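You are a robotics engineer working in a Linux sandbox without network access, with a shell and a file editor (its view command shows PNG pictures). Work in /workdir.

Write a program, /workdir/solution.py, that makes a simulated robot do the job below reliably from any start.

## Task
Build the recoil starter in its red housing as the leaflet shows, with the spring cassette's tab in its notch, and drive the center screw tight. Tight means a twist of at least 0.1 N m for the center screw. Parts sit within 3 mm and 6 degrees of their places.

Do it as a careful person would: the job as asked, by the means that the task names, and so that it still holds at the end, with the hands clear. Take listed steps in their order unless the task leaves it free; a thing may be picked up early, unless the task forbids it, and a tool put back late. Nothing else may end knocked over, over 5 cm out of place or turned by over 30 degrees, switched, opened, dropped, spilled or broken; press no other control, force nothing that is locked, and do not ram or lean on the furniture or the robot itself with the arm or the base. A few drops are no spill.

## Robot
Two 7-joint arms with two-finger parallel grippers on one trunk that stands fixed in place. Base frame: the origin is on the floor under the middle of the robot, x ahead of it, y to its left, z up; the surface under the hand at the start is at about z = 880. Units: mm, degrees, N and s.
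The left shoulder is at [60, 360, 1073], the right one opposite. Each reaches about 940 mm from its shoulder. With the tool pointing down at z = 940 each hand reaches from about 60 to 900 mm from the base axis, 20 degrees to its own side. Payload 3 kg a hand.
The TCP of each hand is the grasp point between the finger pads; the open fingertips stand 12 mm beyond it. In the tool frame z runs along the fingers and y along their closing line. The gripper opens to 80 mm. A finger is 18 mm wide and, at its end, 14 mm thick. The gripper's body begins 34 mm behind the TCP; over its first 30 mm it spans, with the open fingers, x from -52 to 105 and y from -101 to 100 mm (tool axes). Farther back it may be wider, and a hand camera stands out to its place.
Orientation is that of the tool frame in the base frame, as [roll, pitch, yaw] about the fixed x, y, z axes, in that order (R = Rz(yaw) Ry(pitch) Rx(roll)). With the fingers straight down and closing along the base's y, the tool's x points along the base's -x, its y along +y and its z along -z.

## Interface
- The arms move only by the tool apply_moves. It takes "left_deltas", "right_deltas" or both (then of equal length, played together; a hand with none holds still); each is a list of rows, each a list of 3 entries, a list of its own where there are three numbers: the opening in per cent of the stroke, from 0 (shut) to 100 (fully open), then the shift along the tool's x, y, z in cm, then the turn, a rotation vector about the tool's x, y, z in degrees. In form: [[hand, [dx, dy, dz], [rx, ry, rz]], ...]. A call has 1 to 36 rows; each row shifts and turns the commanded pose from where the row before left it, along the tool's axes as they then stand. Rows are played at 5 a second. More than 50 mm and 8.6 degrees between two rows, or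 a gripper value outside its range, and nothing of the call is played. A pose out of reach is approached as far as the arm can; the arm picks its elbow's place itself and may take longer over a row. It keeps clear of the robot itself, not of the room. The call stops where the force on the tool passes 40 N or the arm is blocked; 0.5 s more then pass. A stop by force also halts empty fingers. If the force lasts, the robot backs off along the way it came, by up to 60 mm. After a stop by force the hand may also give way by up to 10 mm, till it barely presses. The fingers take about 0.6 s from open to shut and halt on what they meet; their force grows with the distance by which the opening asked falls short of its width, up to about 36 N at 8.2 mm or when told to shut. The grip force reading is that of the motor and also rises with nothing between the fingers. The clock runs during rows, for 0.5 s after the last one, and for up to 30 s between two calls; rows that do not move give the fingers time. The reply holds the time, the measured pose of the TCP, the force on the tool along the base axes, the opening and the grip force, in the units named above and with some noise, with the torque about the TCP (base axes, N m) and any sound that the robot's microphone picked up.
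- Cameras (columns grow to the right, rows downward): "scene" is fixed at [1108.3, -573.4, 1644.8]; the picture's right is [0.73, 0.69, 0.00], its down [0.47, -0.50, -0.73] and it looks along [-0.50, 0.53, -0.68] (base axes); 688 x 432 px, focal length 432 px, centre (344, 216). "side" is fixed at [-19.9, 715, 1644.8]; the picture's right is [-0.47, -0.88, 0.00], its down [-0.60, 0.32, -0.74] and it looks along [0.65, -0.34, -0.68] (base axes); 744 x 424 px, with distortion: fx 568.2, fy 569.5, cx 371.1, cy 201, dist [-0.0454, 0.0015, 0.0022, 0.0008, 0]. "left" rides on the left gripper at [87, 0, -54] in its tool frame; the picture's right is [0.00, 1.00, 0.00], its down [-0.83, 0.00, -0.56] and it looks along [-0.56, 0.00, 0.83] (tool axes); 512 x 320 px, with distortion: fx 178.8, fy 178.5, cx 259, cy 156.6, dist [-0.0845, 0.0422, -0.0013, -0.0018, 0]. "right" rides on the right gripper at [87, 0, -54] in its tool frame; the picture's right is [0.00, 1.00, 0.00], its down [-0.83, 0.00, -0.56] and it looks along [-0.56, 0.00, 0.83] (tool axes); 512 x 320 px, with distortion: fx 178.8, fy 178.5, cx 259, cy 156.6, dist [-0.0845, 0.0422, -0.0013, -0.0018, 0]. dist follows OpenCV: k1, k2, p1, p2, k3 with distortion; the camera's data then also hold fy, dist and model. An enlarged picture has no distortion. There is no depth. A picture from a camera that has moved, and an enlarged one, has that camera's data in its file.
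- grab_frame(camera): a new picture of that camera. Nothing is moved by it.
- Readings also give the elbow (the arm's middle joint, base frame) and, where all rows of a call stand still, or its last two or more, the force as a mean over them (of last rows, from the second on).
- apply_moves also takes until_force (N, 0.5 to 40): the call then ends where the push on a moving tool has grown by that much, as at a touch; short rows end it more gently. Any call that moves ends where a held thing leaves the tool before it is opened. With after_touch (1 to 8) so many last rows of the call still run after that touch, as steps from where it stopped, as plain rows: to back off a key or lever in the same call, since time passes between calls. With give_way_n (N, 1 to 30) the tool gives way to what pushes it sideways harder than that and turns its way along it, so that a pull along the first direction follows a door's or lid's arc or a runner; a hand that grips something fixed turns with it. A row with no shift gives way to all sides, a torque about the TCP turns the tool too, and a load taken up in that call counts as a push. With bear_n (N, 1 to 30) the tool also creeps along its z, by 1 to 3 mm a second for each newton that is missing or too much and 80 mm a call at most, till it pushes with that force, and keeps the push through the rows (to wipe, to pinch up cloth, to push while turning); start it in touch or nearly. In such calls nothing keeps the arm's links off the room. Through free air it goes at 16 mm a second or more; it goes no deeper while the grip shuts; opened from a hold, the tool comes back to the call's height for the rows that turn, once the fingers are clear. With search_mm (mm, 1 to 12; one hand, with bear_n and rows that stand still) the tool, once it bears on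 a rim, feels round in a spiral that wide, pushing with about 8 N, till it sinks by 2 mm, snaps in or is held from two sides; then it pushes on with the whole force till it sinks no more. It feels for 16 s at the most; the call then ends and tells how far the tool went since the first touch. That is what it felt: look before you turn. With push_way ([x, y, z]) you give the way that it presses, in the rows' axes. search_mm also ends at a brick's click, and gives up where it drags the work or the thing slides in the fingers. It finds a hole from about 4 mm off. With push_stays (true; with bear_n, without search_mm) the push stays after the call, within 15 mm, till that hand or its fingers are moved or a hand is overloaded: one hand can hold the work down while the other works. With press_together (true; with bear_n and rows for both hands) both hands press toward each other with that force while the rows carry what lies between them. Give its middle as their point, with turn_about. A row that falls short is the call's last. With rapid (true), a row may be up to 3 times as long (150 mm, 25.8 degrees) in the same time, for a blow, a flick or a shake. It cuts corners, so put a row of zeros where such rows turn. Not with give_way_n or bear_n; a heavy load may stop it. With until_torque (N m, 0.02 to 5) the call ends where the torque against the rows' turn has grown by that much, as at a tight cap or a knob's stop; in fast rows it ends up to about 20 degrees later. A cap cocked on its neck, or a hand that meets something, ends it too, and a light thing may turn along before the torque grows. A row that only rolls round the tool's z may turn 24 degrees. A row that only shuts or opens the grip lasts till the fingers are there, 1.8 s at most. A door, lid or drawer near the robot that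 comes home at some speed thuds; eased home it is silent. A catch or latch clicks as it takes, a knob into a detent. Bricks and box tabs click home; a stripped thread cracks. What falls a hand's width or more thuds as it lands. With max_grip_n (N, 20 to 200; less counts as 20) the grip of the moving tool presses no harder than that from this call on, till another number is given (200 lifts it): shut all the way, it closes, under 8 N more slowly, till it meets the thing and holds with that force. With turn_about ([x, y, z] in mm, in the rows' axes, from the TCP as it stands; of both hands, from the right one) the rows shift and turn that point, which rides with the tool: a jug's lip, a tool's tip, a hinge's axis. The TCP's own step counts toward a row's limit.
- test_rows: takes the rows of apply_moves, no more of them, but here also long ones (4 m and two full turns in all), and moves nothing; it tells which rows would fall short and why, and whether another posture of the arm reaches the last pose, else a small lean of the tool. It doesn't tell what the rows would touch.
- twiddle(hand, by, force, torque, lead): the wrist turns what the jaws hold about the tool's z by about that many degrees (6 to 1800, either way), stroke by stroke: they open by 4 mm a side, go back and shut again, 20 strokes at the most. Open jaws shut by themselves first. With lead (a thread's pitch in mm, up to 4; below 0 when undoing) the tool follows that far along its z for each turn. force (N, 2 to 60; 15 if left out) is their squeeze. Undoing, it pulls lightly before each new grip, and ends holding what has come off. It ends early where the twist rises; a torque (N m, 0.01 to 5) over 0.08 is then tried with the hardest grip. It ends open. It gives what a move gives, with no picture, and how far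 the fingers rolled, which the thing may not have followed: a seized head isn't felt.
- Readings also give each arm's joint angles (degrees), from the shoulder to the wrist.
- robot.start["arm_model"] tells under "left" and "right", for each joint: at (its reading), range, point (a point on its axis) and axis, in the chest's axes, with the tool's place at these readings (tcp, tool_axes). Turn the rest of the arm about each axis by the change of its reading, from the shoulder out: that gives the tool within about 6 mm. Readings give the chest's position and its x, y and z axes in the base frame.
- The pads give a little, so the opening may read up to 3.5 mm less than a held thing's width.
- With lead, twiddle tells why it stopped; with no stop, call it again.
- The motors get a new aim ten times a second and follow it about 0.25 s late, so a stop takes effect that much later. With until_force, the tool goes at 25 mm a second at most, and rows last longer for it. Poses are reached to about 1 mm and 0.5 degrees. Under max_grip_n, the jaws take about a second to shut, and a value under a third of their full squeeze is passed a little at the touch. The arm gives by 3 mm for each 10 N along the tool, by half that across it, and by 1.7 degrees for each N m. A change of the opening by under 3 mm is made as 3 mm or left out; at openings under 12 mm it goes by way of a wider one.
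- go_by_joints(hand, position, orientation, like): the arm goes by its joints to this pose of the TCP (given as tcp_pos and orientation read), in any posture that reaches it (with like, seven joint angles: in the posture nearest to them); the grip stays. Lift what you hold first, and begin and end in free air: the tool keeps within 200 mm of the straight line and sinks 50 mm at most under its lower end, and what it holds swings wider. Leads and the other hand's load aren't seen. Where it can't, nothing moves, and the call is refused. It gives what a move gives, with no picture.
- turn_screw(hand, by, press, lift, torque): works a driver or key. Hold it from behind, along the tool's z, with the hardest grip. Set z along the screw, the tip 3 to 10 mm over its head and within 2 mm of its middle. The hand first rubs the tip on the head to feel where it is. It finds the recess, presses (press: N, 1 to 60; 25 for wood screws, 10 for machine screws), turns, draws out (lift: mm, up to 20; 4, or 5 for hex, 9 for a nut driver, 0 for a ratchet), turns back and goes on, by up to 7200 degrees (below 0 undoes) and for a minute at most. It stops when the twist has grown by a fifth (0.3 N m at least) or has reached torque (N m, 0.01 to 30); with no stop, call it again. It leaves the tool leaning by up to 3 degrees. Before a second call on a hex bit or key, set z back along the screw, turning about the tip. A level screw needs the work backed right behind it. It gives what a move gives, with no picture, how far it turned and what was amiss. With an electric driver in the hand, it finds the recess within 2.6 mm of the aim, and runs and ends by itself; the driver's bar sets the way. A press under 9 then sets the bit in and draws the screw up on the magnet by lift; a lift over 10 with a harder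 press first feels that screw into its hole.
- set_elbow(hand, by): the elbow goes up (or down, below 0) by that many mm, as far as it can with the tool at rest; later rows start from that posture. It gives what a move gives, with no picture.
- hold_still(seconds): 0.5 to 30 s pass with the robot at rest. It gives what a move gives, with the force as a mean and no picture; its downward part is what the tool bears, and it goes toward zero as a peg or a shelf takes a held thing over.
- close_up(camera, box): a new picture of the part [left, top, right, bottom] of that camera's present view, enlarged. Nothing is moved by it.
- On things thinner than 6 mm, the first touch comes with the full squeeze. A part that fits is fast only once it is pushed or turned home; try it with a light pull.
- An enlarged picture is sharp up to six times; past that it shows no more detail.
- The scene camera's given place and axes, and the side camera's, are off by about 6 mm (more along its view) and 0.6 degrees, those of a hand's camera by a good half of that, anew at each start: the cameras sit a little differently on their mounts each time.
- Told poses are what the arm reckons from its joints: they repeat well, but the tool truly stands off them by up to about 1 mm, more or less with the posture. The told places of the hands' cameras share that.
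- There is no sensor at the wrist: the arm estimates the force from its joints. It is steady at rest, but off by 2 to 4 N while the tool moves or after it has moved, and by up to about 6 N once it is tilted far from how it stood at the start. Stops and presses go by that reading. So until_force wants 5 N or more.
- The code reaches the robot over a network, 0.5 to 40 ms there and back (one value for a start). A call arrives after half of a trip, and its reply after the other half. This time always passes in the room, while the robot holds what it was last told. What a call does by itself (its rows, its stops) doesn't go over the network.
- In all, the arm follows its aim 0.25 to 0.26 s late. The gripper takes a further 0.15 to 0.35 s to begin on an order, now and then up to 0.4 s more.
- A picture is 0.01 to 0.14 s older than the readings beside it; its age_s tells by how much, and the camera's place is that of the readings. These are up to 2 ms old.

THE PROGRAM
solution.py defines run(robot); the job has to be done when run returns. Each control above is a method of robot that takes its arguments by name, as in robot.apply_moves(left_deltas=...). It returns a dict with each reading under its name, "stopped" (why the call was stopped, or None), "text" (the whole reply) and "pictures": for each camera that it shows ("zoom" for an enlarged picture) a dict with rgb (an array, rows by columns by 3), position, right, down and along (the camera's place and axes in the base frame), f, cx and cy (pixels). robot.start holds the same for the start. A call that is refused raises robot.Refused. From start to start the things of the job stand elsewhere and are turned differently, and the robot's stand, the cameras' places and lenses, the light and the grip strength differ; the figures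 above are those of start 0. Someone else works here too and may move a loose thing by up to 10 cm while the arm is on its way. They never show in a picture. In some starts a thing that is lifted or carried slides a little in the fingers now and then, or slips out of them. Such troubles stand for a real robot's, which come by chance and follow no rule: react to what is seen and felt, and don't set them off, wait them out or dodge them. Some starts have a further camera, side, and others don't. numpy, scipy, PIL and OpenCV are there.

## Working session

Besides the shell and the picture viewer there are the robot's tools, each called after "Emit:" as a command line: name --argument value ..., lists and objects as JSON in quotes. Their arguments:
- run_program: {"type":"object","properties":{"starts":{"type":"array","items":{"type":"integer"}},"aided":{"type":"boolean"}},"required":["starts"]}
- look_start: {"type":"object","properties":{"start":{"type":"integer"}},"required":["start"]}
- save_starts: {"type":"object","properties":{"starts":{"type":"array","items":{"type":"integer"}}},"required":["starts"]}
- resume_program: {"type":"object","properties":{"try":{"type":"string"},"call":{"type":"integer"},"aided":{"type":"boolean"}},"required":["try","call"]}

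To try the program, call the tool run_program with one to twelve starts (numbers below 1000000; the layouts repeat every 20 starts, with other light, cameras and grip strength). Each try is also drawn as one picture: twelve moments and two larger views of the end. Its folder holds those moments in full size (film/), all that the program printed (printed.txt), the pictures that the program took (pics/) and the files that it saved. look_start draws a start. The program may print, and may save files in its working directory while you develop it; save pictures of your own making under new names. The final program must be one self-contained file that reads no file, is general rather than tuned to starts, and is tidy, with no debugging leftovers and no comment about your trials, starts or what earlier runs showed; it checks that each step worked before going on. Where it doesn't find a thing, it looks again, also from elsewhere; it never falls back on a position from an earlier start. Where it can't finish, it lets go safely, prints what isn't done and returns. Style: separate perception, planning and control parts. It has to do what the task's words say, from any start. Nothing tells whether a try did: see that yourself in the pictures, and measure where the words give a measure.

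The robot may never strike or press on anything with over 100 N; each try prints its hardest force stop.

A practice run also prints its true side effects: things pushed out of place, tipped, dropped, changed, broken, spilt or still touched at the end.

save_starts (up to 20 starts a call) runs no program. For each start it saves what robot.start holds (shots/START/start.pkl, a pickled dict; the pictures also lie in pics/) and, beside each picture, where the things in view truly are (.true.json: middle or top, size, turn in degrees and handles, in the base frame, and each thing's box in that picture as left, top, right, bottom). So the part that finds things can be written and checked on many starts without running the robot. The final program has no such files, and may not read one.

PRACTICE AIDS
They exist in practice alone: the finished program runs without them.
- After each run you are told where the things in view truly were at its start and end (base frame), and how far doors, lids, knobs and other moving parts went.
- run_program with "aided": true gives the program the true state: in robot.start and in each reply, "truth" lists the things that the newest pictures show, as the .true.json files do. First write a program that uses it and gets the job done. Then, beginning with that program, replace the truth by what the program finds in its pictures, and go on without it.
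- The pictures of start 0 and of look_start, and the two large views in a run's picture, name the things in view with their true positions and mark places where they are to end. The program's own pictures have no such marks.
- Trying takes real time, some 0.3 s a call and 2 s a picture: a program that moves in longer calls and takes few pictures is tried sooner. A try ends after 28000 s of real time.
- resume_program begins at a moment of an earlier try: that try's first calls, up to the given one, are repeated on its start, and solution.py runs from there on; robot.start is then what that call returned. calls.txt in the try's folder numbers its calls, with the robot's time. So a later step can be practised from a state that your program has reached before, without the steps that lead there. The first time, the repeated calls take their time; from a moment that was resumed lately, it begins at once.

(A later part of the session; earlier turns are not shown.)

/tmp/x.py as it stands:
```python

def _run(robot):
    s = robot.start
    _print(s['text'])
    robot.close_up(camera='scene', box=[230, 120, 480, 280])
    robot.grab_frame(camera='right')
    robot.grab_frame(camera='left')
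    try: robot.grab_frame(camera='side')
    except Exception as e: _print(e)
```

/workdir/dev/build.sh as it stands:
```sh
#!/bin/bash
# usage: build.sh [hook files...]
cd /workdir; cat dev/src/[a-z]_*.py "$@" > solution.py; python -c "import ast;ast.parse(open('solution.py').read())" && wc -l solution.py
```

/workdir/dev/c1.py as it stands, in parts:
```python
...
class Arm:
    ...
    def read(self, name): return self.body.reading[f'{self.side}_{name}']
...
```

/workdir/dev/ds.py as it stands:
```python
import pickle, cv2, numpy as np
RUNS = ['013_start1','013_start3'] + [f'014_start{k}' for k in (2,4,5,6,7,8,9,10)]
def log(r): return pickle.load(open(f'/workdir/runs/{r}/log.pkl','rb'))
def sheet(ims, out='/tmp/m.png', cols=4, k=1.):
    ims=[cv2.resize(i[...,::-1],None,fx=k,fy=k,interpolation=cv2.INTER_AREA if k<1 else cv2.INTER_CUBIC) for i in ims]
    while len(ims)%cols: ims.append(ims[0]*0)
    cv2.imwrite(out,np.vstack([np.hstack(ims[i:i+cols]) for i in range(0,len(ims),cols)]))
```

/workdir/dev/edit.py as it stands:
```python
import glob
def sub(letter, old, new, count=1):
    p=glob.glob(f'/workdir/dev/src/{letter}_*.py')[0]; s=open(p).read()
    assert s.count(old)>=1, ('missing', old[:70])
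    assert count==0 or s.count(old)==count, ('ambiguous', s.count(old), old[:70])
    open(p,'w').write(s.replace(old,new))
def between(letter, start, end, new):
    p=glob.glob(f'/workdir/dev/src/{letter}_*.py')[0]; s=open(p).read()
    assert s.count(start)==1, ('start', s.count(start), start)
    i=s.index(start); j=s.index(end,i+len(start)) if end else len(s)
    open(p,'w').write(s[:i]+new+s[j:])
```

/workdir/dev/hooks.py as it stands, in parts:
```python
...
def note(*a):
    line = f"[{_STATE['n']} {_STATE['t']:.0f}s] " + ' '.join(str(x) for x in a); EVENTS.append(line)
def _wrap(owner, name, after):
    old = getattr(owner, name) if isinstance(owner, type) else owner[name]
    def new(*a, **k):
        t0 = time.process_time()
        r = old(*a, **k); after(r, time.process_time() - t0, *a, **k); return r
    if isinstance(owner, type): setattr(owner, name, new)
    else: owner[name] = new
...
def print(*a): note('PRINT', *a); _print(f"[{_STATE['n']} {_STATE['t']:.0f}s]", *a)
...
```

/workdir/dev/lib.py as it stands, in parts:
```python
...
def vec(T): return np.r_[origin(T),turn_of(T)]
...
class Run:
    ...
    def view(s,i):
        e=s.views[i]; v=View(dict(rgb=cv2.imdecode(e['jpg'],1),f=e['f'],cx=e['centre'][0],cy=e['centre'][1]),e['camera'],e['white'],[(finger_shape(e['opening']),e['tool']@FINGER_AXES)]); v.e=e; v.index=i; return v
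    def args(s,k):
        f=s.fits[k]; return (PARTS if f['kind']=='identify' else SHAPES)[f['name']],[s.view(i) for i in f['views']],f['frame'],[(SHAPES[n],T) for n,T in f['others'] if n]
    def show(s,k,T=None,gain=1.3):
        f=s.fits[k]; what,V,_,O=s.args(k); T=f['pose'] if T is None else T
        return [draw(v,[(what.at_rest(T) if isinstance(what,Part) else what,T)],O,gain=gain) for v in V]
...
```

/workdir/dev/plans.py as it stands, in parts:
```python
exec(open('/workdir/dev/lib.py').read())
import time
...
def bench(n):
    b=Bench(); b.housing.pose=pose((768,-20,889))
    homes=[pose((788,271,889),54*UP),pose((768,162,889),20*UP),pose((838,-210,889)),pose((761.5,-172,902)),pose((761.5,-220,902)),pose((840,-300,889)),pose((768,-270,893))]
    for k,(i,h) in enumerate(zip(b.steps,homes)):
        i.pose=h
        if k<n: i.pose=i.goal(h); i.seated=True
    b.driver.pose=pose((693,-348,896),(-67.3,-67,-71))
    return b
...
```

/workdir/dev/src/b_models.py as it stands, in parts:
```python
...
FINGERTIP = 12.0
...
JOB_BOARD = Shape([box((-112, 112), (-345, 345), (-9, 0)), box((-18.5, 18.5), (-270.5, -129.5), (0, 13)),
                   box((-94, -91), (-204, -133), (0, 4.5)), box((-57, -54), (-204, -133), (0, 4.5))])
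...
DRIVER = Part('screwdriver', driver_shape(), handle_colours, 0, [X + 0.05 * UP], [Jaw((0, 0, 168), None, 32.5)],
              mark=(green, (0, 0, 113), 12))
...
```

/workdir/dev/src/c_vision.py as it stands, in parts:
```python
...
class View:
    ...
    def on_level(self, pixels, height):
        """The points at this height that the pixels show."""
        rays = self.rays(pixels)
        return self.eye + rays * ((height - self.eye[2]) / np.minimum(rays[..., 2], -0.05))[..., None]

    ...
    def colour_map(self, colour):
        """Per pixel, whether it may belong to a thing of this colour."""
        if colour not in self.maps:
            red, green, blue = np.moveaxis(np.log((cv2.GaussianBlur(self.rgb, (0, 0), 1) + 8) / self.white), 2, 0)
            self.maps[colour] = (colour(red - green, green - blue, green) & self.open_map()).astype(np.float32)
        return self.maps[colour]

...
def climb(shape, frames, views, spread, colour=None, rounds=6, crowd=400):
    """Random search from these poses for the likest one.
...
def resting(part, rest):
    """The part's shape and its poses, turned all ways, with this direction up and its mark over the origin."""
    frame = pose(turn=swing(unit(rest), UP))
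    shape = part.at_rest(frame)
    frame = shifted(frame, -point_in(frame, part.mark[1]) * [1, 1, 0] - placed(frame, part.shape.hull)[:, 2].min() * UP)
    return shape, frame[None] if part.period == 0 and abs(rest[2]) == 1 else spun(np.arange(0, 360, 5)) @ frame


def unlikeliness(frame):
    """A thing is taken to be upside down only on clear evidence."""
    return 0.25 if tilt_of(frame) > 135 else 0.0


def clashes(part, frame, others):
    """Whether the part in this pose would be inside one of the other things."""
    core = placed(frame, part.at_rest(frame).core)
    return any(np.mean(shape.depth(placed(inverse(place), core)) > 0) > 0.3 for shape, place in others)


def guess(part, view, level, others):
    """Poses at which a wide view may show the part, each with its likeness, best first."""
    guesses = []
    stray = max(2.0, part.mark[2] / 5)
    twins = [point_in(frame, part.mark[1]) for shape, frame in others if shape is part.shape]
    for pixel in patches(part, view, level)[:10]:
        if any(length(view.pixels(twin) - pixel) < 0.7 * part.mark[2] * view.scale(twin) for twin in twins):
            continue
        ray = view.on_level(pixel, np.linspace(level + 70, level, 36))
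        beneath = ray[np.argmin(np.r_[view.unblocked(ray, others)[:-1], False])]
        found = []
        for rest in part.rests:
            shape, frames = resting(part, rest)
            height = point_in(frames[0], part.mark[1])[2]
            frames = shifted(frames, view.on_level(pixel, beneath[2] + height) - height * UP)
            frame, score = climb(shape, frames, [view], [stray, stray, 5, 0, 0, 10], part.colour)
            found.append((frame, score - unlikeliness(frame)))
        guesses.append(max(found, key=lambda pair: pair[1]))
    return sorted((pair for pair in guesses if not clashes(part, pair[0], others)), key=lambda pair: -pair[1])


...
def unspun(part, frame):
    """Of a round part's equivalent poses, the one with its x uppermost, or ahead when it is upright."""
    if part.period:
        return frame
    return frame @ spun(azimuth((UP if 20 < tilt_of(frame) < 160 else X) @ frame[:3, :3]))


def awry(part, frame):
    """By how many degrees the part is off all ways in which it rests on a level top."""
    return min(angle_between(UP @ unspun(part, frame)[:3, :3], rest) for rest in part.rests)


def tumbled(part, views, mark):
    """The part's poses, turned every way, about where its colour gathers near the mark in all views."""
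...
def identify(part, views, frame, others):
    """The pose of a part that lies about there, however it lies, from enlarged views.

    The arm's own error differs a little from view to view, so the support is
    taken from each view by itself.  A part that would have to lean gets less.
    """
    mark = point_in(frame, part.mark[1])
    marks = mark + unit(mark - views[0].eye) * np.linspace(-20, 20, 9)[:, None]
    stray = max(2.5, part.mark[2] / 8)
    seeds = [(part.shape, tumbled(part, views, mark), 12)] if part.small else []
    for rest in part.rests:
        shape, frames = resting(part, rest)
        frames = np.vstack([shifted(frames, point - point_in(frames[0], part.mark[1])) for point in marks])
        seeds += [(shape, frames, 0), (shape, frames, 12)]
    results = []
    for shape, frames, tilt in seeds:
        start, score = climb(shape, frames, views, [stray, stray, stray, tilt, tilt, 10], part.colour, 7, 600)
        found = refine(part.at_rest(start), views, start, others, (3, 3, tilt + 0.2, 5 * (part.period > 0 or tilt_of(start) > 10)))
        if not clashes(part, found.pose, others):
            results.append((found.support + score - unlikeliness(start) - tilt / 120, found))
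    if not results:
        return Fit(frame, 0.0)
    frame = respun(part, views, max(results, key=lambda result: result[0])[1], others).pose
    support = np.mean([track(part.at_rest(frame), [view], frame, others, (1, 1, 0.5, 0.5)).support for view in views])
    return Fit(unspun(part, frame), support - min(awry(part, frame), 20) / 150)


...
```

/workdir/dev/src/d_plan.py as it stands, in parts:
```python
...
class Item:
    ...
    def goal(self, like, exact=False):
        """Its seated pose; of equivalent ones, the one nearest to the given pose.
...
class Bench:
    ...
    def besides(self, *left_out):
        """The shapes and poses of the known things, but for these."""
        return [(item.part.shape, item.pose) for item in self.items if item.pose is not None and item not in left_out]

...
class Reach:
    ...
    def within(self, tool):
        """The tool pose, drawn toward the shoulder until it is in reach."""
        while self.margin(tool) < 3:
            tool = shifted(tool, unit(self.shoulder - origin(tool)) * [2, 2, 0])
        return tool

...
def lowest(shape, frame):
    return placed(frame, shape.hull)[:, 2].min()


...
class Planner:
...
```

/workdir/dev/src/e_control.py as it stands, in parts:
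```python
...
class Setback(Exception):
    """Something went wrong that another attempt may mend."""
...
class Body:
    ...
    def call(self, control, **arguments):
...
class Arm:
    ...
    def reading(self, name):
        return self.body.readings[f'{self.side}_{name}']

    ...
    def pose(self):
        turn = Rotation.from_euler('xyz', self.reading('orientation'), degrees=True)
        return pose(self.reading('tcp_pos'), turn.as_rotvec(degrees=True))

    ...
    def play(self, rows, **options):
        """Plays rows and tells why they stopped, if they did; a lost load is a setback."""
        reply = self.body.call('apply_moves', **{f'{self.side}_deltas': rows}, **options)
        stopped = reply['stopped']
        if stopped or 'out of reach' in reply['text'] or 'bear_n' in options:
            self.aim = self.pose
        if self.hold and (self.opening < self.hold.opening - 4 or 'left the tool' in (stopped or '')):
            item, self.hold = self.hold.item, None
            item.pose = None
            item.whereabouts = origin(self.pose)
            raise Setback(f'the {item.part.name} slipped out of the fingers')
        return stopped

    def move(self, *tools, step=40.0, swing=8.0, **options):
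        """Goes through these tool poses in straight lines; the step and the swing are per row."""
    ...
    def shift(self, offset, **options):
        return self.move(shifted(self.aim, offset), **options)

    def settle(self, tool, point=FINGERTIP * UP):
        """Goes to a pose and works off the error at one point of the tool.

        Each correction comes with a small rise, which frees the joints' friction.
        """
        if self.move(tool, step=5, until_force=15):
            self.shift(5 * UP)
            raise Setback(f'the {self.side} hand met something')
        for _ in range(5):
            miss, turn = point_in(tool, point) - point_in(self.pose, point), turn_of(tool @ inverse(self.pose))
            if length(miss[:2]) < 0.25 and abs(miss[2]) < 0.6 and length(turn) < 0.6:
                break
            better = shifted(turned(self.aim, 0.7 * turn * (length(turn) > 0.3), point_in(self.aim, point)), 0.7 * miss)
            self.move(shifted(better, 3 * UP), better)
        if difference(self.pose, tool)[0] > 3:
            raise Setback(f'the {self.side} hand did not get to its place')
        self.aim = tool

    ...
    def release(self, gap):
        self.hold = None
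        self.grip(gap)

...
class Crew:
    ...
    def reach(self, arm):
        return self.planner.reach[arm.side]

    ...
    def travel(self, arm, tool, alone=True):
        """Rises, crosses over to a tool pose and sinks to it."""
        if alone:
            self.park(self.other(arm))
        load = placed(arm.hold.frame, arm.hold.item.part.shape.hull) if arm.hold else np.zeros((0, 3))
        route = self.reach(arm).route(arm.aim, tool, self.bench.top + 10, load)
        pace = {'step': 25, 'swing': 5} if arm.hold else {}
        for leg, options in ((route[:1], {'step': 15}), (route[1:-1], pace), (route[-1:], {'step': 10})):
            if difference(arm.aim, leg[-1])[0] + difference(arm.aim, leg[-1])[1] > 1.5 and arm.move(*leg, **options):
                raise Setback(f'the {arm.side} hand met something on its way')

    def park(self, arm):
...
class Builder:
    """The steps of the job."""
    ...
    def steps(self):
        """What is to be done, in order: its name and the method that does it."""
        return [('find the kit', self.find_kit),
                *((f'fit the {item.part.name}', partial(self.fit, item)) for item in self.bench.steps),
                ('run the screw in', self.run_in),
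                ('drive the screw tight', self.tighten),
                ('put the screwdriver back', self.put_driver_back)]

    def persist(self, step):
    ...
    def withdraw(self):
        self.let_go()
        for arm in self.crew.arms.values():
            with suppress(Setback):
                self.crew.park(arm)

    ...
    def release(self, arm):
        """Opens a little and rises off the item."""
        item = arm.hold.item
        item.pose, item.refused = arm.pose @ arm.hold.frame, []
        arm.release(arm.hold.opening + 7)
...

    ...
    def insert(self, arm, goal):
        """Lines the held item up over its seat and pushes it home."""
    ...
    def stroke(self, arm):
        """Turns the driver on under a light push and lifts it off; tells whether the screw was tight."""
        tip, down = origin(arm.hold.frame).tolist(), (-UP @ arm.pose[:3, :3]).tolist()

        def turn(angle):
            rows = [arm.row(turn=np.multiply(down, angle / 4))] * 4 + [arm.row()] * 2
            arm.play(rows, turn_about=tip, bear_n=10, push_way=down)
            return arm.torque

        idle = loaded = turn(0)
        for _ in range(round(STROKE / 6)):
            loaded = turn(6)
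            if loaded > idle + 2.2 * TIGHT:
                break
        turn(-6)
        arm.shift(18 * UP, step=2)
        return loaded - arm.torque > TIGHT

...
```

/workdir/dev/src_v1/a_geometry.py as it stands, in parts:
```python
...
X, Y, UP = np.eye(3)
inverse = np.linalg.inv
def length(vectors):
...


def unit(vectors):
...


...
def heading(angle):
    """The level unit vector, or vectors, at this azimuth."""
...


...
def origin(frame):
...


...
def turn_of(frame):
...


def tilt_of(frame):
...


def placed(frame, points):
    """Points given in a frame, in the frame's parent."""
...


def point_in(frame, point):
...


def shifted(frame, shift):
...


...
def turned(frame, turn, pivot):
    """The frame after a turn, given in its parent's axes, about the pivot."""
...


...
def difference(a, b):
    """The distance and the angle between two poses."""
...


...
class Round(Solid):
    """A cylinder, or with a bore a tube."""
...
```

```bash
cd /workdir; python -c "import mujoco; print(mujoco.__version__)"; cat > /tmp/ed.py <<'E'
import sys; sys.path.insert(0,'/workdir/dev')
from edit import *
sub('e','''        if stopped or 'out of reach' in reply['text'] or 'bear_n' in options:
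            self.aim = self.pose''','''        if stopped or 'bear_n' in options or 'out of reach' in reply['text'] or difference(self.aim, self.pose)[0] > 4:
            self.aim = self.pose''')
sub('e','''    def settle(self, tool, point=FINGERTIP * UP):''','''    def rise(self, height):
        """Goes straight up by this much, however hard the tool was pushed down before."""
        tool = shifted(self.pose, height * UP)
        for _ in range(3):
            if origin(self.pose)[2] < origin(tool)[2] - 4:
                self.move(tool, step=2)

    def settle(self, tool, point=FINGERTIP * UP):''')
sub('e','''        arm.shift(18 * UP, step=2)
''','''        arm.rise(15)
''')
sub('e','''> 1.5 and arm.move(*leg, **options):
                raise''','''> 1.5 and arm.move(*leg, **options):
                arm.shift(30 * UP, step=5)
                raise''')
E
python /tmp/ed.py
cat > dev/fall.py <<'E'
# my own rough physics model of the kit, to see how dropped things come to rest
__name__='x'; exec(open('/workdir/dev/plans.py').read())
import mujoco
def q(T): x,y,z,w=Rotation.from_matrix(T[:3,:3]).as_quat(); return f'{w} {x} {y} {z}'
def m(v): return ' '.join(f'{a/1000:.6f}' for a in np.atleast_1d(v))
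def geoms(solids, extra=''):
    out=[]; assets=[]
    for s in solids:
        h=(s.high-s.low)/2; z=(s.high+s.low)/2
        if isinstance(s,Round) and s.bore>7:
            n=36 if s.radius>60 else 12; r=(s.radius+s.bore)/2
            for a in np.arange(n)*360/n:
                out.append(f'<geom type="box" size="{m([(s.radius-s.bore)/2,s.radius*np.pi/n*.97,h])}" pos="{m(heading(a)*r+[*s.centre,z])}" euler="0 0 {a}" {extra}/>')
        elif isinstance(s,Round): out.append(f'<geom type="cylinder" size="{m([s.radius,h])}" pos="{m([*s.centre,z])}" {extra}/>')
        else:
            k=f'm{id(s)}{len(ASSETS)}'; ASSETS.append(f'<mesh name="{k}" vertex="{m(np.ravel([[*c,zz] for c in s.corners for zz in (s.low,s.high)]))}"/>'); out.append(f'<geom type="mesh" mesh="{k}" {extra}/>')
    return ''.join(out)
def fall(things, part, T, v, w):
    global ASSETS; ASSETS=[]
    st=''.join(f'<body pos="{m(origin(F))}" quat="{q(F)}">{geoms(s.solids)}</body>' for s,F in things)
    solids=part.shape.solids
    if part is DRIVER: solids=[Round(2.8,0,100),Round(12.4,101,140),Round(16,140,203)]
    body=geoms(solids)
    xml=f'<mujoco><option timestep="0.001" cone="elliptic"/><default><geom friction="0.5 0.002 0.0004" condim="6" solref="0.005 0.7"/></default><asset>{"".join(ASSETS)}</asset><worldbody><geom type="plane" size="3 3 1" pos="0 0 .88"/><geom type="box" size=".06 .11 .06" pos=".985 -.05 .94"/>{st}<body pos="{m(origin(T))}" quat="{q(T)}"><freejoint/>{body}</body></worldbody></mujoco>'
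    M=mujoco.MjModel.from_xml_string(xml); D=mujoco.MjData(M); D.qvel[:]=[*np.divide(v,1000),*w]
    mujoco.mj_step(M,D,2500)
    w_,x,y,z=D.qpos[3:7]; return pose(D.qpos[:3]*1000,Rotation.from_quat([x,y,z,w_]).as_rotvec(degrees=True))
def drop(n,rng):
    b=bench(n); P=Planner(start,b); it=b.steps[n] if n<7 else b.driver
    src=it.pose; end=it.goal(src) if n<7 else pose(point_in(b.screw.pose,30*UP),90*UP)
    s=rng.uniform(-.1,1.05); s=np.clip(s,0,1)
    T=shifted(src@pose(turn=s*turn_of(inverse(src)@end)),s*(origin(end)-origin(src))+[*rng.normal(size=2)*3,0])
    T=shifted(T,(b.top+12-lowest(it.part.shape,T))*UP)
    T=turned(T,rng.normal(size=3)*8,point_in(T,it.part.shape.middle))
    things=b.besides(it)+[(JOB_BOARD,b.housing.pose)]
    it.pose=unspun(it.part,fall(things,it.part,T,unit(origin(end)-origin(src))*[100,100,0],rng.normal(size=3)*2))
    return b,P,it,s
def where(b,it):
    r=length((it.middle-origin(b.housing.pose))[:2]); return f'r {r:3.0f} h {lowest(it.part.shape,it.pose)-889:3.0f} tilt {tilt_of(it.pose):3.0f} awry {awry(it.part,it.pose):2.0f}'
E
cat > /tmp/f1.py <<'E'
exec(open('/workdir/dev/fall.py').read())
rng=np.random.default_rng(0); out={}
for n in range(8):
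    t=time.time(); out[n]=[]
    for k in range(40):
        b,P,it,s=drop(n,rng); out[n].append(it.pose)
    print(it.part.name,'%.0fs'%(time.time()-t))
    R=[]
    for T in out[n]:
        it.pose=T; R.append((length((it.middle-origin(b.housing.pose))[:2]),lowest(it.part.shape,T)-889,tilt_of(T),awry(it.part,T)))
    print('  ',' '.join('%.0f/%.0f/%.0f'%r[:3]+('!' if r[3]>10 else '') for r in sorted(R)))
pickle.dump(out,open('/tmp/falls.pkl','wb'))
E
OMP_NUM_THREADS=1 python /tmp/f1.py
```

```text
3.10.0
spring cassette 3s
   2/31/29! 6/32/26! 7/29/30! 17/7/71! 18/8/68! 24/5/56! 37/5/6 40/5/174! 41/5/6 50/10/35! 56/6/48! 75/25/18! 101/1/44! 103/1/39! 103/1/39! 103/1/38! 115/12/22! 115/14/24! 123/13/22! 135/9/23! 136/9/23! 140/10/23! 148/14/22! 152/14/18! 166/23/8 168/23/6 176/18/15! 178/14/22! 194/18/12! 204/14/18! 207/14/18! 211/13/17! 213/10/18! 241/1/22! 252/0/18! 257/1/15! 265/0/13! 274/0/0 276/0/0 281/0/0
rope reel 4s
   7/17/30! 7/16/30! 12/7/46! 20/34/15! 25/34/14! 25/34/14! 30/32/14! 33/32/14! 38/31/14! 49/28/14! 57/32/11! 69/33/4 81/32/4 95/30/5 97/30/5 111/2/31! 113/1/31! 118/2/27! 120/1/28! 124/1/26! 147/1/18! 149/2/18! 150/1/18! 155/2/18! 155/2/18! 156/2/18! 156/1/17! 158/2/17! 161/1/17! 161/2/17! 166/1/17! 169/0/0 169/0/0 170/0/0 170/0/0 172/0/0 172/0/0 172/0/0 174/0/0 192/-9/7
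friction collar 4s
   4/39/38! 4/39/40! 6/38/48! 20/38/12! 21/38/12! 22/37/15! 32/29/54! 34/29/46! 43/28/0 45/28/0 55/28/180! 59/24/32! 59/26/13! 59/26/166! 59/26/12! 64/29/19! 67/27/40! 90/0/180! 100/0/0 104/0/180! 108/0/180! 110/0/0 110/0/0 113/0/0 114/0/0 131/0/0 133/0/0 139/0/0 142/0/0 147/0/0 148/0/0 148/0/0 149/0/0 149/0/0 164/0/0 177/0/0 193/0/0 195/0/0 196/0/0 197/0/0
pawl 3s
   16/38/69! 18/38/26! 19/38/61! 19/38/81! 20/38/26! 20/38/26! 21/37/90 23/38/40! 38/28/90 39/28/180 39/28/180 41/28/90 50/28/90 52/28/90 63/5/18! 63/5/17! 65/5/26! 66/24/134! 68/21/40! 81/0/18! 86/0/180 86/0/38! 87/-0/90 91/-0/90 94/-0/90 95/-0/90 99/-0/90 99/-0/90 99/-0/90 100/-0/90 101/-0/90 107/-0/90 108/-0/90 110/-0/90 120/0/180 121/-0/90 124/-0/90 130/-0/90 140/0/94! 141/-0/90!
pawl 2s
   13/43/33! 15/38/90! 17/38/65! 17/37/90 18/38/62! 21/38/40! 37/28/90 40/28/90 41/28/90 43/28/180 44/28/90 49/28/90 50/28/90 50/28/90 54/19/21! 55/20/13! 58/29/168! 62/29/165! 63/5/90! 92/-0/90 93/-0/90 104/-0/90 109/-0/90 118/0/180 120/0/180 133/-0/90 136/13/90 136/13/90 144/0/180 146/13/90 147/13/90 149/13/180 157/-0/90 157/13/90 157/1/58! 157/0/180 172/13/180 179/13/90 180/13/90 190/0/180
friction plate 2s
   7/46/12! 17/42/15! 31/29/35! 32/29/34! 32/29/36! 34/29/31! 35/29/31! 53/33/10 58/29/9 103/0/0 108/0/14! 110/0/0 112/0/180 117/0/180 133/1/20! 137/0/20! 138/0/15! 141/0/15! 159/0/15! 160/0/16! 163/0/0 172/0/0 174/0/16! 187/0/0 208/0/0 215/0/0 219/0/0 220/0/0 222/0/0 229/0/0 239/0/0 242/0/0 248/0/0 254/0/0 272/0/0 275/0/0 279/0/0 279/0/0 280/0/0 282/0/0
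center screw 2s
   4/59/0 8/59/0 20/50/80 20/50/180 21/50/80 26/50/0 38/28/0 43/28/80 43/28/80 48/28/80 60/5/80 63/5/180 89/0/80 91/0/80 91/0/80 98/0/80 105/0/80 107/0/80 116/0/80 124/0/180 133/11/90 140/13/80 147/13/80 149/13/80 150/13/80 151/13/80 153/13/80 158/13/80 161/13/80 168/13/80 169/13/80 173/13/80 181/13/80 183/13/80 197/13/80 214/13/80 217/13/80 227/0/80 237/13/80 244/13/80
screwdriver 2s
   68/-6/118! 71/3/128! 74/-6/116! 88/1/90 88/1/90 91/1/90 92/2/101! 92/29/92 93/29/92 95/-6/103! 105/1/90 108/1/90 111/1/90 119/1/90 120/1/90 123/-2/102! 123/1/90 131/1/90 133/1/90 138/-7/100! 141/2/97 165/1/90 166/1/90 171/1/90 194/-8/90 197/1/90 219/1/90 219/1/90 237/-8/90 240/1/90 253/1/90 272/-8/90 304/1/90 425/-8/90 440/-8/90 467/-8/90 504/-8/90 549/-8/90 628/-8/90 723/-8/90
```

```bash
cd /workdir; cat > dev/drops.py <<'E'

DROP = {DROPS}
LAST = {LAST}
ATTEMPTS = 25
_HOME = {}
_RNG = []
def _drop(b, arm, goal):
    item, rng = arm.hold.item, _RNG[0]
    DROP[item.part.name] -= 1
    src = _HOME.setdefault(id(item), arm.hold.source)
    share = rng.uniform(0.2, 1.0)
    shape = item.part.shape
    end = goal @ inverse(arm.hold.frame)
    route = b.crew.reach(arm).route(arm.aim, end, b.bench.top + 10, placed(arm.hold.frame, shape.hull))
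    tool = route[int(share * (len(route) - 2))]
    want = point_in(src, shape.middle) * (1 - share) + point_in(goal, shape.middle) * share + rng.normal(size=3) * 6
    tool = shifted(tool, (want - point_in(tool @ arm.hold.frame, shape.middle)) * [1, 1, 0])
    tool = shifted(tool, (b.bench.top + 12 - lowest(shape, tool @ arm.hold.frame)) * UP)
    b.crew.travel(arm, b.crew.reach(arm).within(tool))
    arm.release(arm.opening + 6)
    arm.shift(30 * UP)
    arm.gap = 0
    item.pose, item.whereabouts = None, origin(arm.pose)
    r = b.crew.body.call('close_up', camera='scene', box=[0, 0, 688, 432])
    note('DROPPED', item.part.name, [(t['centre'], t['yaw'], t['tilt']) for t in _STATE['truth'] if item.part.name.split()[-1] in t['name']])
    raise Setback('(dropped on purpose)')
def _patch(name):
    old = getattr(Builder, name)
    def new(b, arm, goal):
        if DROP.get(arm.hold.item.part.name): _drop(b, arm, goal)
        return old(b, arm, goal)
    setattr(Builder, name, new)
_patch('insert'); _patch('stand_on_screw')
def _run(robot):
    b = Builder(robot)
    _RNG.append(np.random.default_rng(int(robot.start['pictures']['scene']['rgb'].sum()) % 100000))
    try:
        for name, step in b.steps():
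            b.persist(step)
            note('DONE', name)
            if LAST in name: break
        print('built')
    except Unfinished as e:
        print('STOPPED', e)
    finally:
        b.withdraw()
E
cat > dev/mkdrop.sh <<'E'
#!/bin/bash
# usage: mkdrop.sh "{'rope reel':3}" reel
cd /workdir; sed "s/{DROPS}/$1/; s/{LAST}/'$2'/" dev/drops.py > /tmp/x.py; dev/build.sh dev/hooks.py /tmp/x.py
E
chmod +x dev/mkdrop.sh
cat >> dev/hooks.py <<'E'
_wrap(Crew, 'park', lambda r, dt, crew, arm: None)
_wrap(Builder, 'take', lambda r, dt, b, item, plan: note('TAKEN', item.part.name, r.side, np.round(r.reading('joint angles')), 'tilt', tilt_of(r.hold.source).round()))
_print0 = print
def print(*a):
    if 'on purpose' in str(a): note('PRINT', *a)
    else: _print0(*a)
E
cat > /tmp/ed.py <<'E'
import sys; sys.path.insert(0,'/workdir/dev')
from edit import *
sub('c','''        for rest in part.rests:
            shape, frames = resting(part, rest)
            height = point_in(frames[0], part.mark[1])[2]
            frames = shifted(frames, view.on_level(pixel, beneath[2] + height) - height * UP)
            frame, score = climb(shape, frames, [view], [stray, stray, 5, 0, 0, 10], part.colour)
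            found.append((frame, score - unlikeliness(frame)))
        guesses.append(max(found, key=lambda pair: pair[1]))
    return sorted((pair for pair in guesses if not clashes(part, pair[0], others)), key=lambda pair: -pair[1])''','''        for rest, tilt in itertools.product(part.rests, (0,) if part.small else (0, 20)):
            shape, frames = resting(part, rest)
            height = point_in(frames[0], part.mark[1])[2]
            frames = shifted(frames, view.on_level(pixel, beneath[2] + height) - height * UP)
            frame, score = climb(shape, frames, [view], [stray, stray, 5, tilt, tilt, 10], part.colour)
            found.append((frame, score - unlikeliness(frame) - tilt / 200 - 0.15 * clashes(part, frame, others)))
        guesses.append(max(found, key=lambda pair: pair[1]))
    return sorted(guesses, key=lambda pair: -pair[1])''')
sub('c','''    seeds = [(part.shape, tumbled(part, views, mark), 12)] if part.small else []''','''    seeds = [(part.shape, tumbled(part, views, mark), 12)]''')
E
python /tmp/ed.py; cat > /tmp/t.py <<'E'
exec(open('/workdir/dev/lib.py').read())
import time
r=Run('022_start26'); part,V,F,O=r.args(182); t=time.time(); f=identify(part,V,F,O); print(f.support,vec(f.pose),tilt_of(f.pose),point_in(f.pose,part.shape.middle),time.time()-t)
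g=guess(part,r.view(159),889,O); print([(origin(a).round(),tilt_of(a).round(),round(s,2)) for a,s in g])
sheet(r.show(182,f.pose),2)
E
OMP_NUM_THREADS=1 python /tmp/t.py; grep -A12 "def sheet" dev/ds.py
```

```text
0.7069146839399091 [796.19 -27.09 930.9   88.82 -64.36  77.84] 97.54068239489418 [ 828.04 -124.25  917.39] 1.2289867401123047
[(array([830., -30., 890.]), np.float64(87.0), np.float64(0.53)), (array([ 901., -325.,  900.]), np.float64(87.0), np.float64(0.35))]
def sheet(ims, out='/tmp/m.png', cols=4, k=1.):
    ims=[cv2.resize(i[...,::-1],None,fx=k,fy=k,interpolation=cv2.INTER_AREA if k<1 else cv2.INTER_CUBIC) for i in ims]
    while len(ims)%cols: ims.append(ims[0]*0)
    cv2.imwrite(out,np.vstack([np.hstack(ims[i:i+cols]) for i in range(0,len(ims),cols)]))Traceback (most recent call last):
  File "/tmp/t.py", line 5, in <module>
    sheet(r.show(182,f.pose),2)
    ~~~~~^^^^^^^^^^^^^^^^^^^^^^
  File "/workdir/dev/ds.py", line 7, in sheet
    cv2.imwrite(out,np.vstack([np.hstack(ims[i:i+cols]) for i in range(0,len(ims),cols)]))
    ~~~~~~~~~~~^^^^^^^^^^^^^^^^^^^^^^^^^^^^^^^^^^^^^^^^^^^^^^^^^^^^^^^^^^^^^^^^^^^^^^^^^^^
cv2.error: OpenCV(4.12.0) :-1: error: (-5:Bad argument) in function 'imwrite'
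> Overload resolution failed:
>  - Expected 'filename' to be a str or path-like object
>  - Expected 'filename' to be a str or path-like object
```

```bash
cd /workdir; dev/mkdrop.sh "{'spring cassette':3,'rope reel':3}" reel
```

```text
1994 solution.py
```

Emit:
run_program --starts '[100,101,102,103]' --aided true

```text
start 100: the program ran to its end; ended at 218 s after 141 calls; force stops 0; side effects: none; picture: runs/026_start100/film.png
truly, at the start (base frame, mm): spring cassette middle [785.0, 268.0, 894.0], turned -35.0 degrees; rope reel middle [768.0, 162.0, 902.0], turned -70.0 degrees; starter pawl middle [772.0, -172.0, 902.0], turned -90.0 degrees; starter pawl middle [772.0, -220.0, 902.0], turned -90.0 degrees; friction collar middle [838.0, -210.0, 894.0], turned -90.0 degrees; friction plate middle [840.0, -300.0, 894.0], turned -90.0 degrees; center screw middle [768.0, -270.0, 902.0], turned -90.0 degrees; cross screwdriver middle [694.0, -248.0, 904.0], turned -90.0 degrees; starter housing middle [777.0, -1.0, 915.0], turned -90.0 degrees; starter job board middle [768.0, -20.0, 903.0], turned -90.0 degrees
truly, at the end (base frame, mm): spring cassette middle [833.0, 162.0, 905.0], turned -45.0 degrees; rope reel middle [768.0, 162.0, 902.0], turned -70.0 degrees; starter pawl middle [772.0, -172.0, 902.0], turned -90.0 degrees; starter pawl middle [772.0, -220.0, 902.0], turned -90.0 degrees; friction collar middle [838.0, -210.0, 894.0], turned -90.0 degrees; friction plate middle [840.0, -300.0, 894.0], turned -90.0 degrees; center screw middle [768.0, -270.0, 902.0], turned -90.0 degrees; cross screwdriver middle [694.0, -248.0, 904.0], turned -90.0 degrees; starter leaflet middle [651.0, 642.0, 1013.0],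 turned -66.0 degrees; maple block middle [770.0, -590.0, 915.0], turned 100.0 degrees; starter job board middle [768.0, -20.0, 903.0], turned -90.0 degrees; starter housing middle [777.0, -1.0, 915.0], turned -90.0 degrees
truly, parts that move: measuring drawer slides from 0 (shut) to 352 (open) mm: 0 at the start, 0 to 0 on the way, 0 at the end; spanners drawer slides from 0 (shut) to 352 (open) mm: 0 at the start, 0 to 0 on the way, 0 at the end; tire inflator pressure dial turns from 0 (shut) to 120 (open) degrees: 0 at the start, 0 to 0 on the way, 0 at the end; tire inflator start button slides from 0 (shut) to 4 (open) mm: -0 at the start, -0 to -0 on the way, -0 at the end; locks drawer slides from 0 (shut) to 352 (open) mm: 0 at the start, 0 to 0 on the way, 0 at the end
[140 216s] STOPPED the spring cassette is nowhere to be seen

start 101: the program ran to its end; ended at 684 s after 396 calls; force stops 0; side effects: none; picture: runs/026_start101/film.png
truly, at the start (base frame, mm): spring cassette middle [785.0, 268.0, 894.0], turned -35.0 degrees; rope reel middle [768.0, 162.0, 902.0], turned -70.0 degrees; starter pawl middle [772.0, -172.0, 902.0], turned -90.0 degrees; starter pawl middle [772.0, -220.0, 902.0], turned -90.0 degrees; friction collar middle [838.0, -210.0, 894.0], turned -90.0 degrees; friction plate middle [840.0, -300.0, 894.0], turned -90.0 degrees; center screw middle [768.0, -270.0, 902.0], turned -90.0 degrees; cross screwdriver middle [694.0, -248.0, 904.0], turned -90.0 degrees; starter housing middle [777.0, -1.0, 915.0], turned -90.0 degrees; starter job board middle [768.0, -20.0, 903.0], turned -90.0 degrees; tire inflator pressure dial middle [922.0, 5.0, 940.0], turned to 0.0 degrees (shut 0.0, open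 120.0); maple block middle [770.0, -590.0, 915.0], turned 100.0 degrees
truly, at the end (base frame, mm): spring cassette middle [763.0, -21.0, 899.0], turned -89.0 degrees; rope reel middle [767.0, -22.0, 917.0], turned -91.0 degrees; starter pawl middle [772.0, -173.0, 902.0], turned -90.0 degrees; starter pawl middle [772.0, -221.0, 902.0], turned -90.0 degrees; friction collar middle [838.0, -211.0, 894.0], turned -90.0 degrees; friction plate middle [840.0, -301.0, 894.0], turned -90.0 degrees; center screw middle [768.0, -271.0, 902.0], turned -90.0 degrees; cross screwdriver middle [694.0, -249.0, 904.0], turned -90.0 degrees; starter leaflet middle [717.0, 588.0, 1013.0], turned -71.0 degrees; maple block middle [770.0, -590.0, 915.0], turned 100.0 degrees; starter job board middle [768.0, -21.0, 903.0], turned -90.0 degrees; starter housing middle [776.0, -3.0, 915.0], turned -90.0 degrees
truly, parts that move: tire inflator pressure dial turns from 0 (shut) to 120 (open) degrees: 0 at the start, 0 to 0 on the way, 0 at the end; measuring drawer slides from 0 (shut) to 352 (open) mm: 0 at the start, 0 to 0 on the way, 0 at the end; tire inflator start button slides from 0 (shut) to 4 (open) mm: -0 at the start, -0 to -0 on the way, -0 at the end; locks drawer slides from 0 (shut) to 352 (open) mm: 0 at the start, 0 to 0 on the way, 0 at the end
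[106 190s] Trying again: the fingers did not get a hold on the spring cassette.
[128 250s] Trying again: the spring cassette had to be moved first.
[186 348s] Trying again: the spring cassette is no longer where it was.
[289 528s] Trying again: the rope reel had to be moved first.
[395 680s] built

start 102: the program ran to its end; ended at 217 s after 143 calls; force stops 0; side effects: none; picture: runs/026_start102/film.png
truly, at the start (base frame, mm): spring cassette middle [785.0, 268.0, 894.0], turned -35.0 degrees; rope reel middle [768.0, 162.0, 902.0], turned -70.0 degrees; starter pawl middle [772.0, -172.0, 902.0], turned -90.0 degrees; starter pawl middle [772.0, -220.0, 902.0], turned -90.0 degrees; friction collar middle [838.0, -210.0, 894.0], turned -90.0 degrees; friction plate middle [840.0, -300.0, 894.0], turned -90.0 degrees; center screw middle [768.0, -270.0, 902.0], turned -90.0 degrees; cross screwdriver middle [694.0, -248.0, 904.0], turned -90.0 degrees; starter job board middle [768.0, -20.0, 903.0], turned -90.0 degrees; starter housing middle [777.0, -1.0, 915.0], turned -90.0 degrees; maple block middle [770.0, -590.0, 915.0], turned 100.0 degrees
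truly, at the end (base frame, mm): spring cassette middle [753.0, -11.0, 919.0], turned -161.0 degrees; rope reel middle [768.0, 162.0, 902.0], turned -70.0 degrees; starter pawl middle [772.0, -172.0, 902.0], turned -90.0 degrees; starter pawl middle [772.0, -220.0, 902.0], turned -90.0 degrees; friction collar middle [838.0, -210.0, 894.0], turned -90.0 degrees; friction plate middle [840.0, -300.0, 894.0], turned -90.0 degrees; center screw middle [768.0, -270.0, 902.0], turned -90.0 degrees; cross screwdriver middle [694.0, -248.0, 904.0], turned -90.0 degrees; starter leaflet middle [719.0, 631.0, 1013.0], turned -70.0 degrees; maple block middle [770.0, -590.0, 915.0], turned 100.0 degrees; starter job board middle [768.0, -20.0, 903.0], turned -90.0 degrees; starter housing middle [777.0, -1.0, 915.0], turned -90.0 degrees
truly, parts that move: measuring drawer slides from 0 (shut) to 352 (open) mm: 0 at the start, 0 to 0 on the way, 0 at the end; spanners drawer slides from 0 (shut) to 352 (open) mm: 0 at the start, 0 to 0 on the way, 0 at the end; tire inflator start button slides from 0 (shut) to 4 (open) mm: -0 at the start, -0 to -0 on the way, -0 at the end; locks drawer slides from 0 (shut) to 352 (open) mm: 0 at the start, 0 to 0 on the way, 0 at the end; tire inflator pressure dial turns from 0 (shut) to 120 (open) degrees: 0 at the start, 0 to 0 on the way, 0 at the end
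[142 216s] STOPPED the spring cassette is nowhere to be seen

start 103: the program ran to its end; ended at 185 s after 100 calls; force stops 0; side effects: none; picture: runs/026_start103/film.png
truly, at the start (base frame, mm): spring cassette middle [785.0, 268.0, 894.0], turned -35.0 degrees; rope reel middle [768.0, 162.0, 902.0], turned -70.0 degrees; starter pawl middle [772.0, -172.0, 902.0], turned -90.0 degrees; starter pawl middle [772.0, -220.0, 902.0], turned -90.0 degrees; friction collar middle [838.0, -210.0, 894.0], turned -90.0 degrees; friction plate middle [840.0, -300.0, 894.0], turned -90.0 degrees; center screw middle [768.0, -270.0, 902.0], turned -90.0 degrees; starter housing middle [777.0, -1.0, 915.0], turned -90.0 degrees; starter job board middle [768.0, -20.0, 903.0], turned -90.0 degrees; cross screwdriver middle [694.0, -248.0, 904.0], turned -90.0 degrees; tire inflator pressure dial middle [922.0, 5.0, 940.0], turned to 0.0 degrees (shut 0.0, open 120.0); starter leaflet middle [636.0, 622.0, 1013.0], turned -59.0 degrees
truly, at the end (base frame, mm): spring cassette middle [768.0, 20.0, 902.0], turned -81.0 degrees; rope reel middle [768.0, 162.0, 902.0], turned -70.0 degrees; starter pawl middle [772.0, -172.0, 902.0], turned -90.0 degrees; starter pawl middle [772.0, -220.0, 902.0], turned -90.0 degrees; friction collar middle [838.0, -210.0, 894.0], turned -90.0 degrees; friction plate middle [840.0, -300.0, 894.0], turned -90.0 degrees; center screw middle [768.0, -270.0, 902.0], turned -90.0 degrees; cross screwdriver middle [694.0, -248.0, 904.0], turned -90.0 degrees; starter leaflet middle [636.0, 622.0, 1013.0], turned -59.0 degrees; maple block middle [770.0, -590.0, 915.0], turned 100.0 degrees; starter job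 board middle [768.0, -20.0, 903.0], turned -90.0 degrees; starter housing middle [777.0, -1.0, 915.0], turned -90.0 degrees
truly, parts that move: tire inflator pressure dial turns from 0 (shut) to 120 (open) degrees: 0 at the start, 0 to 0 on the way, 0 at the end; measuring drawer slides from 0 (shut) to 352 (open) mm: 0 at the start, 0 to 0 on the way, 0 at the end; spanners drawer slides from 0 (shut) to 352 (open) mm: 0 at the start, 0 to 0 on the way, 0 at the end; tire inflator start button slides from 0 (shut) to 4 (open) mm: -0 at the start, -0 to -0 on the way, -0 at the end; locks drawer slides from 0 (shut) to 352 (open) mm: 0 at the start, 0 to 0 on the way, 0 at the end
[99 157s] STOPPED the spring cassette cannot be taken as it lies
```

```bash
cd /workdir; for n in 100 102 103; do echo == $n; awk '/DROPPED/{f=1} f' runs/026_start$n/events.txt | grep -E "DROPPED|guess|identify [a-z ]* examine|plan|RELAY|REMOVAL|NUDGE|PRINT|TAKEN" | sed -E 's/ +/ /g; s/spring cassette/C/; s/\.0,/,/g; s/\.0\]/]/g' | cut -c1-170 | head -14; done
```

```text
== 100
[95 153s] DROPPED C [([833, 162, 905], -45, 22)]
[95 153s] PRINT Trying again: (dropped on purpose).
[97 156s] guess C 28 [([825, 79, 913], 81, 0.31), ([755, 192, 898], 0, 0.08), ([747, 140, 900], 0, 0.08)] 0.3s
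[101 161s] #39 identify C examine sup 0.21 [832.1, 76.7, 899.1, -54, -11.1, -81] d [ 7. -2.2 -13.7 6.9 48.7 -162.9] 1.2s
[103 164s] guess C 31 [([732, 193, 913], 48, 0.33)] 0.1s
[107 168s] #42 identify C examine sup 0.13 [732.6, 176.3, 923.2, -52.6, -0.6, 99.3] d [ 0.4 -16.3 10.3 -24.8 -62. 77. ] 1.2s
[109 171s] guess C 34 [([846, 166, 888], 0, 0.28), ([770, 198, 905], 0, 0.04)] 0.2s
[112 177s] guess C 35 [([774, 118, 905], 43, 0.28)] 0.1s
[115 183s] guess C 36 [([738, 192, 911], 0, 0.21)] 0.1s
[118 187s] guess C 37 [([750, 121, 904], 0, 0.22)] 0.1s
[121 192s] guess C 38 [] 0.0s
[124 196s] guess C 39 [] 0.0s
[127 200s] guess C 40 [] 0.0s
[130 204s] guess C 41 [] 0.0s
== 102
[100 160s] DROPPED C [([753, -11, 919], -161, 90)]
[100 160s] PRINT Trying again: (dropped on purpose).
[103 166s] guess C 32 [] 0.0s
[105 168s] guess C 33 [] 0.0s
[107 171s] guess C 34 [] 0.0s
[110 176s] guess C 35 [] 0.0s
[113 180s] guess C 36 [] 0.0s
[116 184s] guess C 37 [] 0.0s
[119 188s] guess C 38 [] 0.0s
[121 190s] guess C 39 [] 0.0s
[124 194s] guess C 40 [] 0.0s
[127 198s] guess C 41 [([757, -762, 896], 93, 0.14)] 0.1s
[130 202s] guess C 42 [] 0.0s
[133 206s] guess C 43 [] 0.0s
== 103
[93 152s] DROPPED C [([768, 20, 902], -81, 7)]
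[93 152s] PRINT Trying again: (dropped on purpose).
[95 153s] guess C 28 [([777, 18, 889], 0, 0.5)] 0.1s
[99 157s] #39 identify C examine sup 0.67 [773.2, 19.8, 896.5, -6.9, 1.3, 9] d [-3.4 2.3 7.2 -7. 0.9 2.4] 1.4s
[99 157s] plan C None 4.4s
[99 157s] RELAY C None 8.2s
[99 157s] plan C None 4.4s
[99 157s] plan C None 4.9s
[99 157s] REMOVAL C None 9.4s
[99 157s] NUDGE C None 1.5s
[99 157s] PRINT STOPPED the C cannot be taken as it lies
```

```bash
cd /workdir; cat > /tmp/t.py <<'E'
exec(open('/workdir/dev/lib.py').read())
ims=[]
for n,ks in ((100,(28,34)),(102,(32,33)),(103,(28,29))):
    r=Run(f'026_start{n}')
    for k in ks:
        v=r.view(k); im=np.clip(v.rgb*1.2,0,255).astype(np.uint8); m=v.colour_map(steel_blue)>0
        e=cv2.morphologyEx(m.astype(np.uint8),cv2.MORPH_GRADIENT,np.ones((2,2)))>0; im[e]=(255,0,255); ims.append(cv2.resize(im,(640,400)))
sheet(ims,cols=2)
E
OMP_NUM_THREADS=1 python /tmp/t.py
```

```text
(no output)
```

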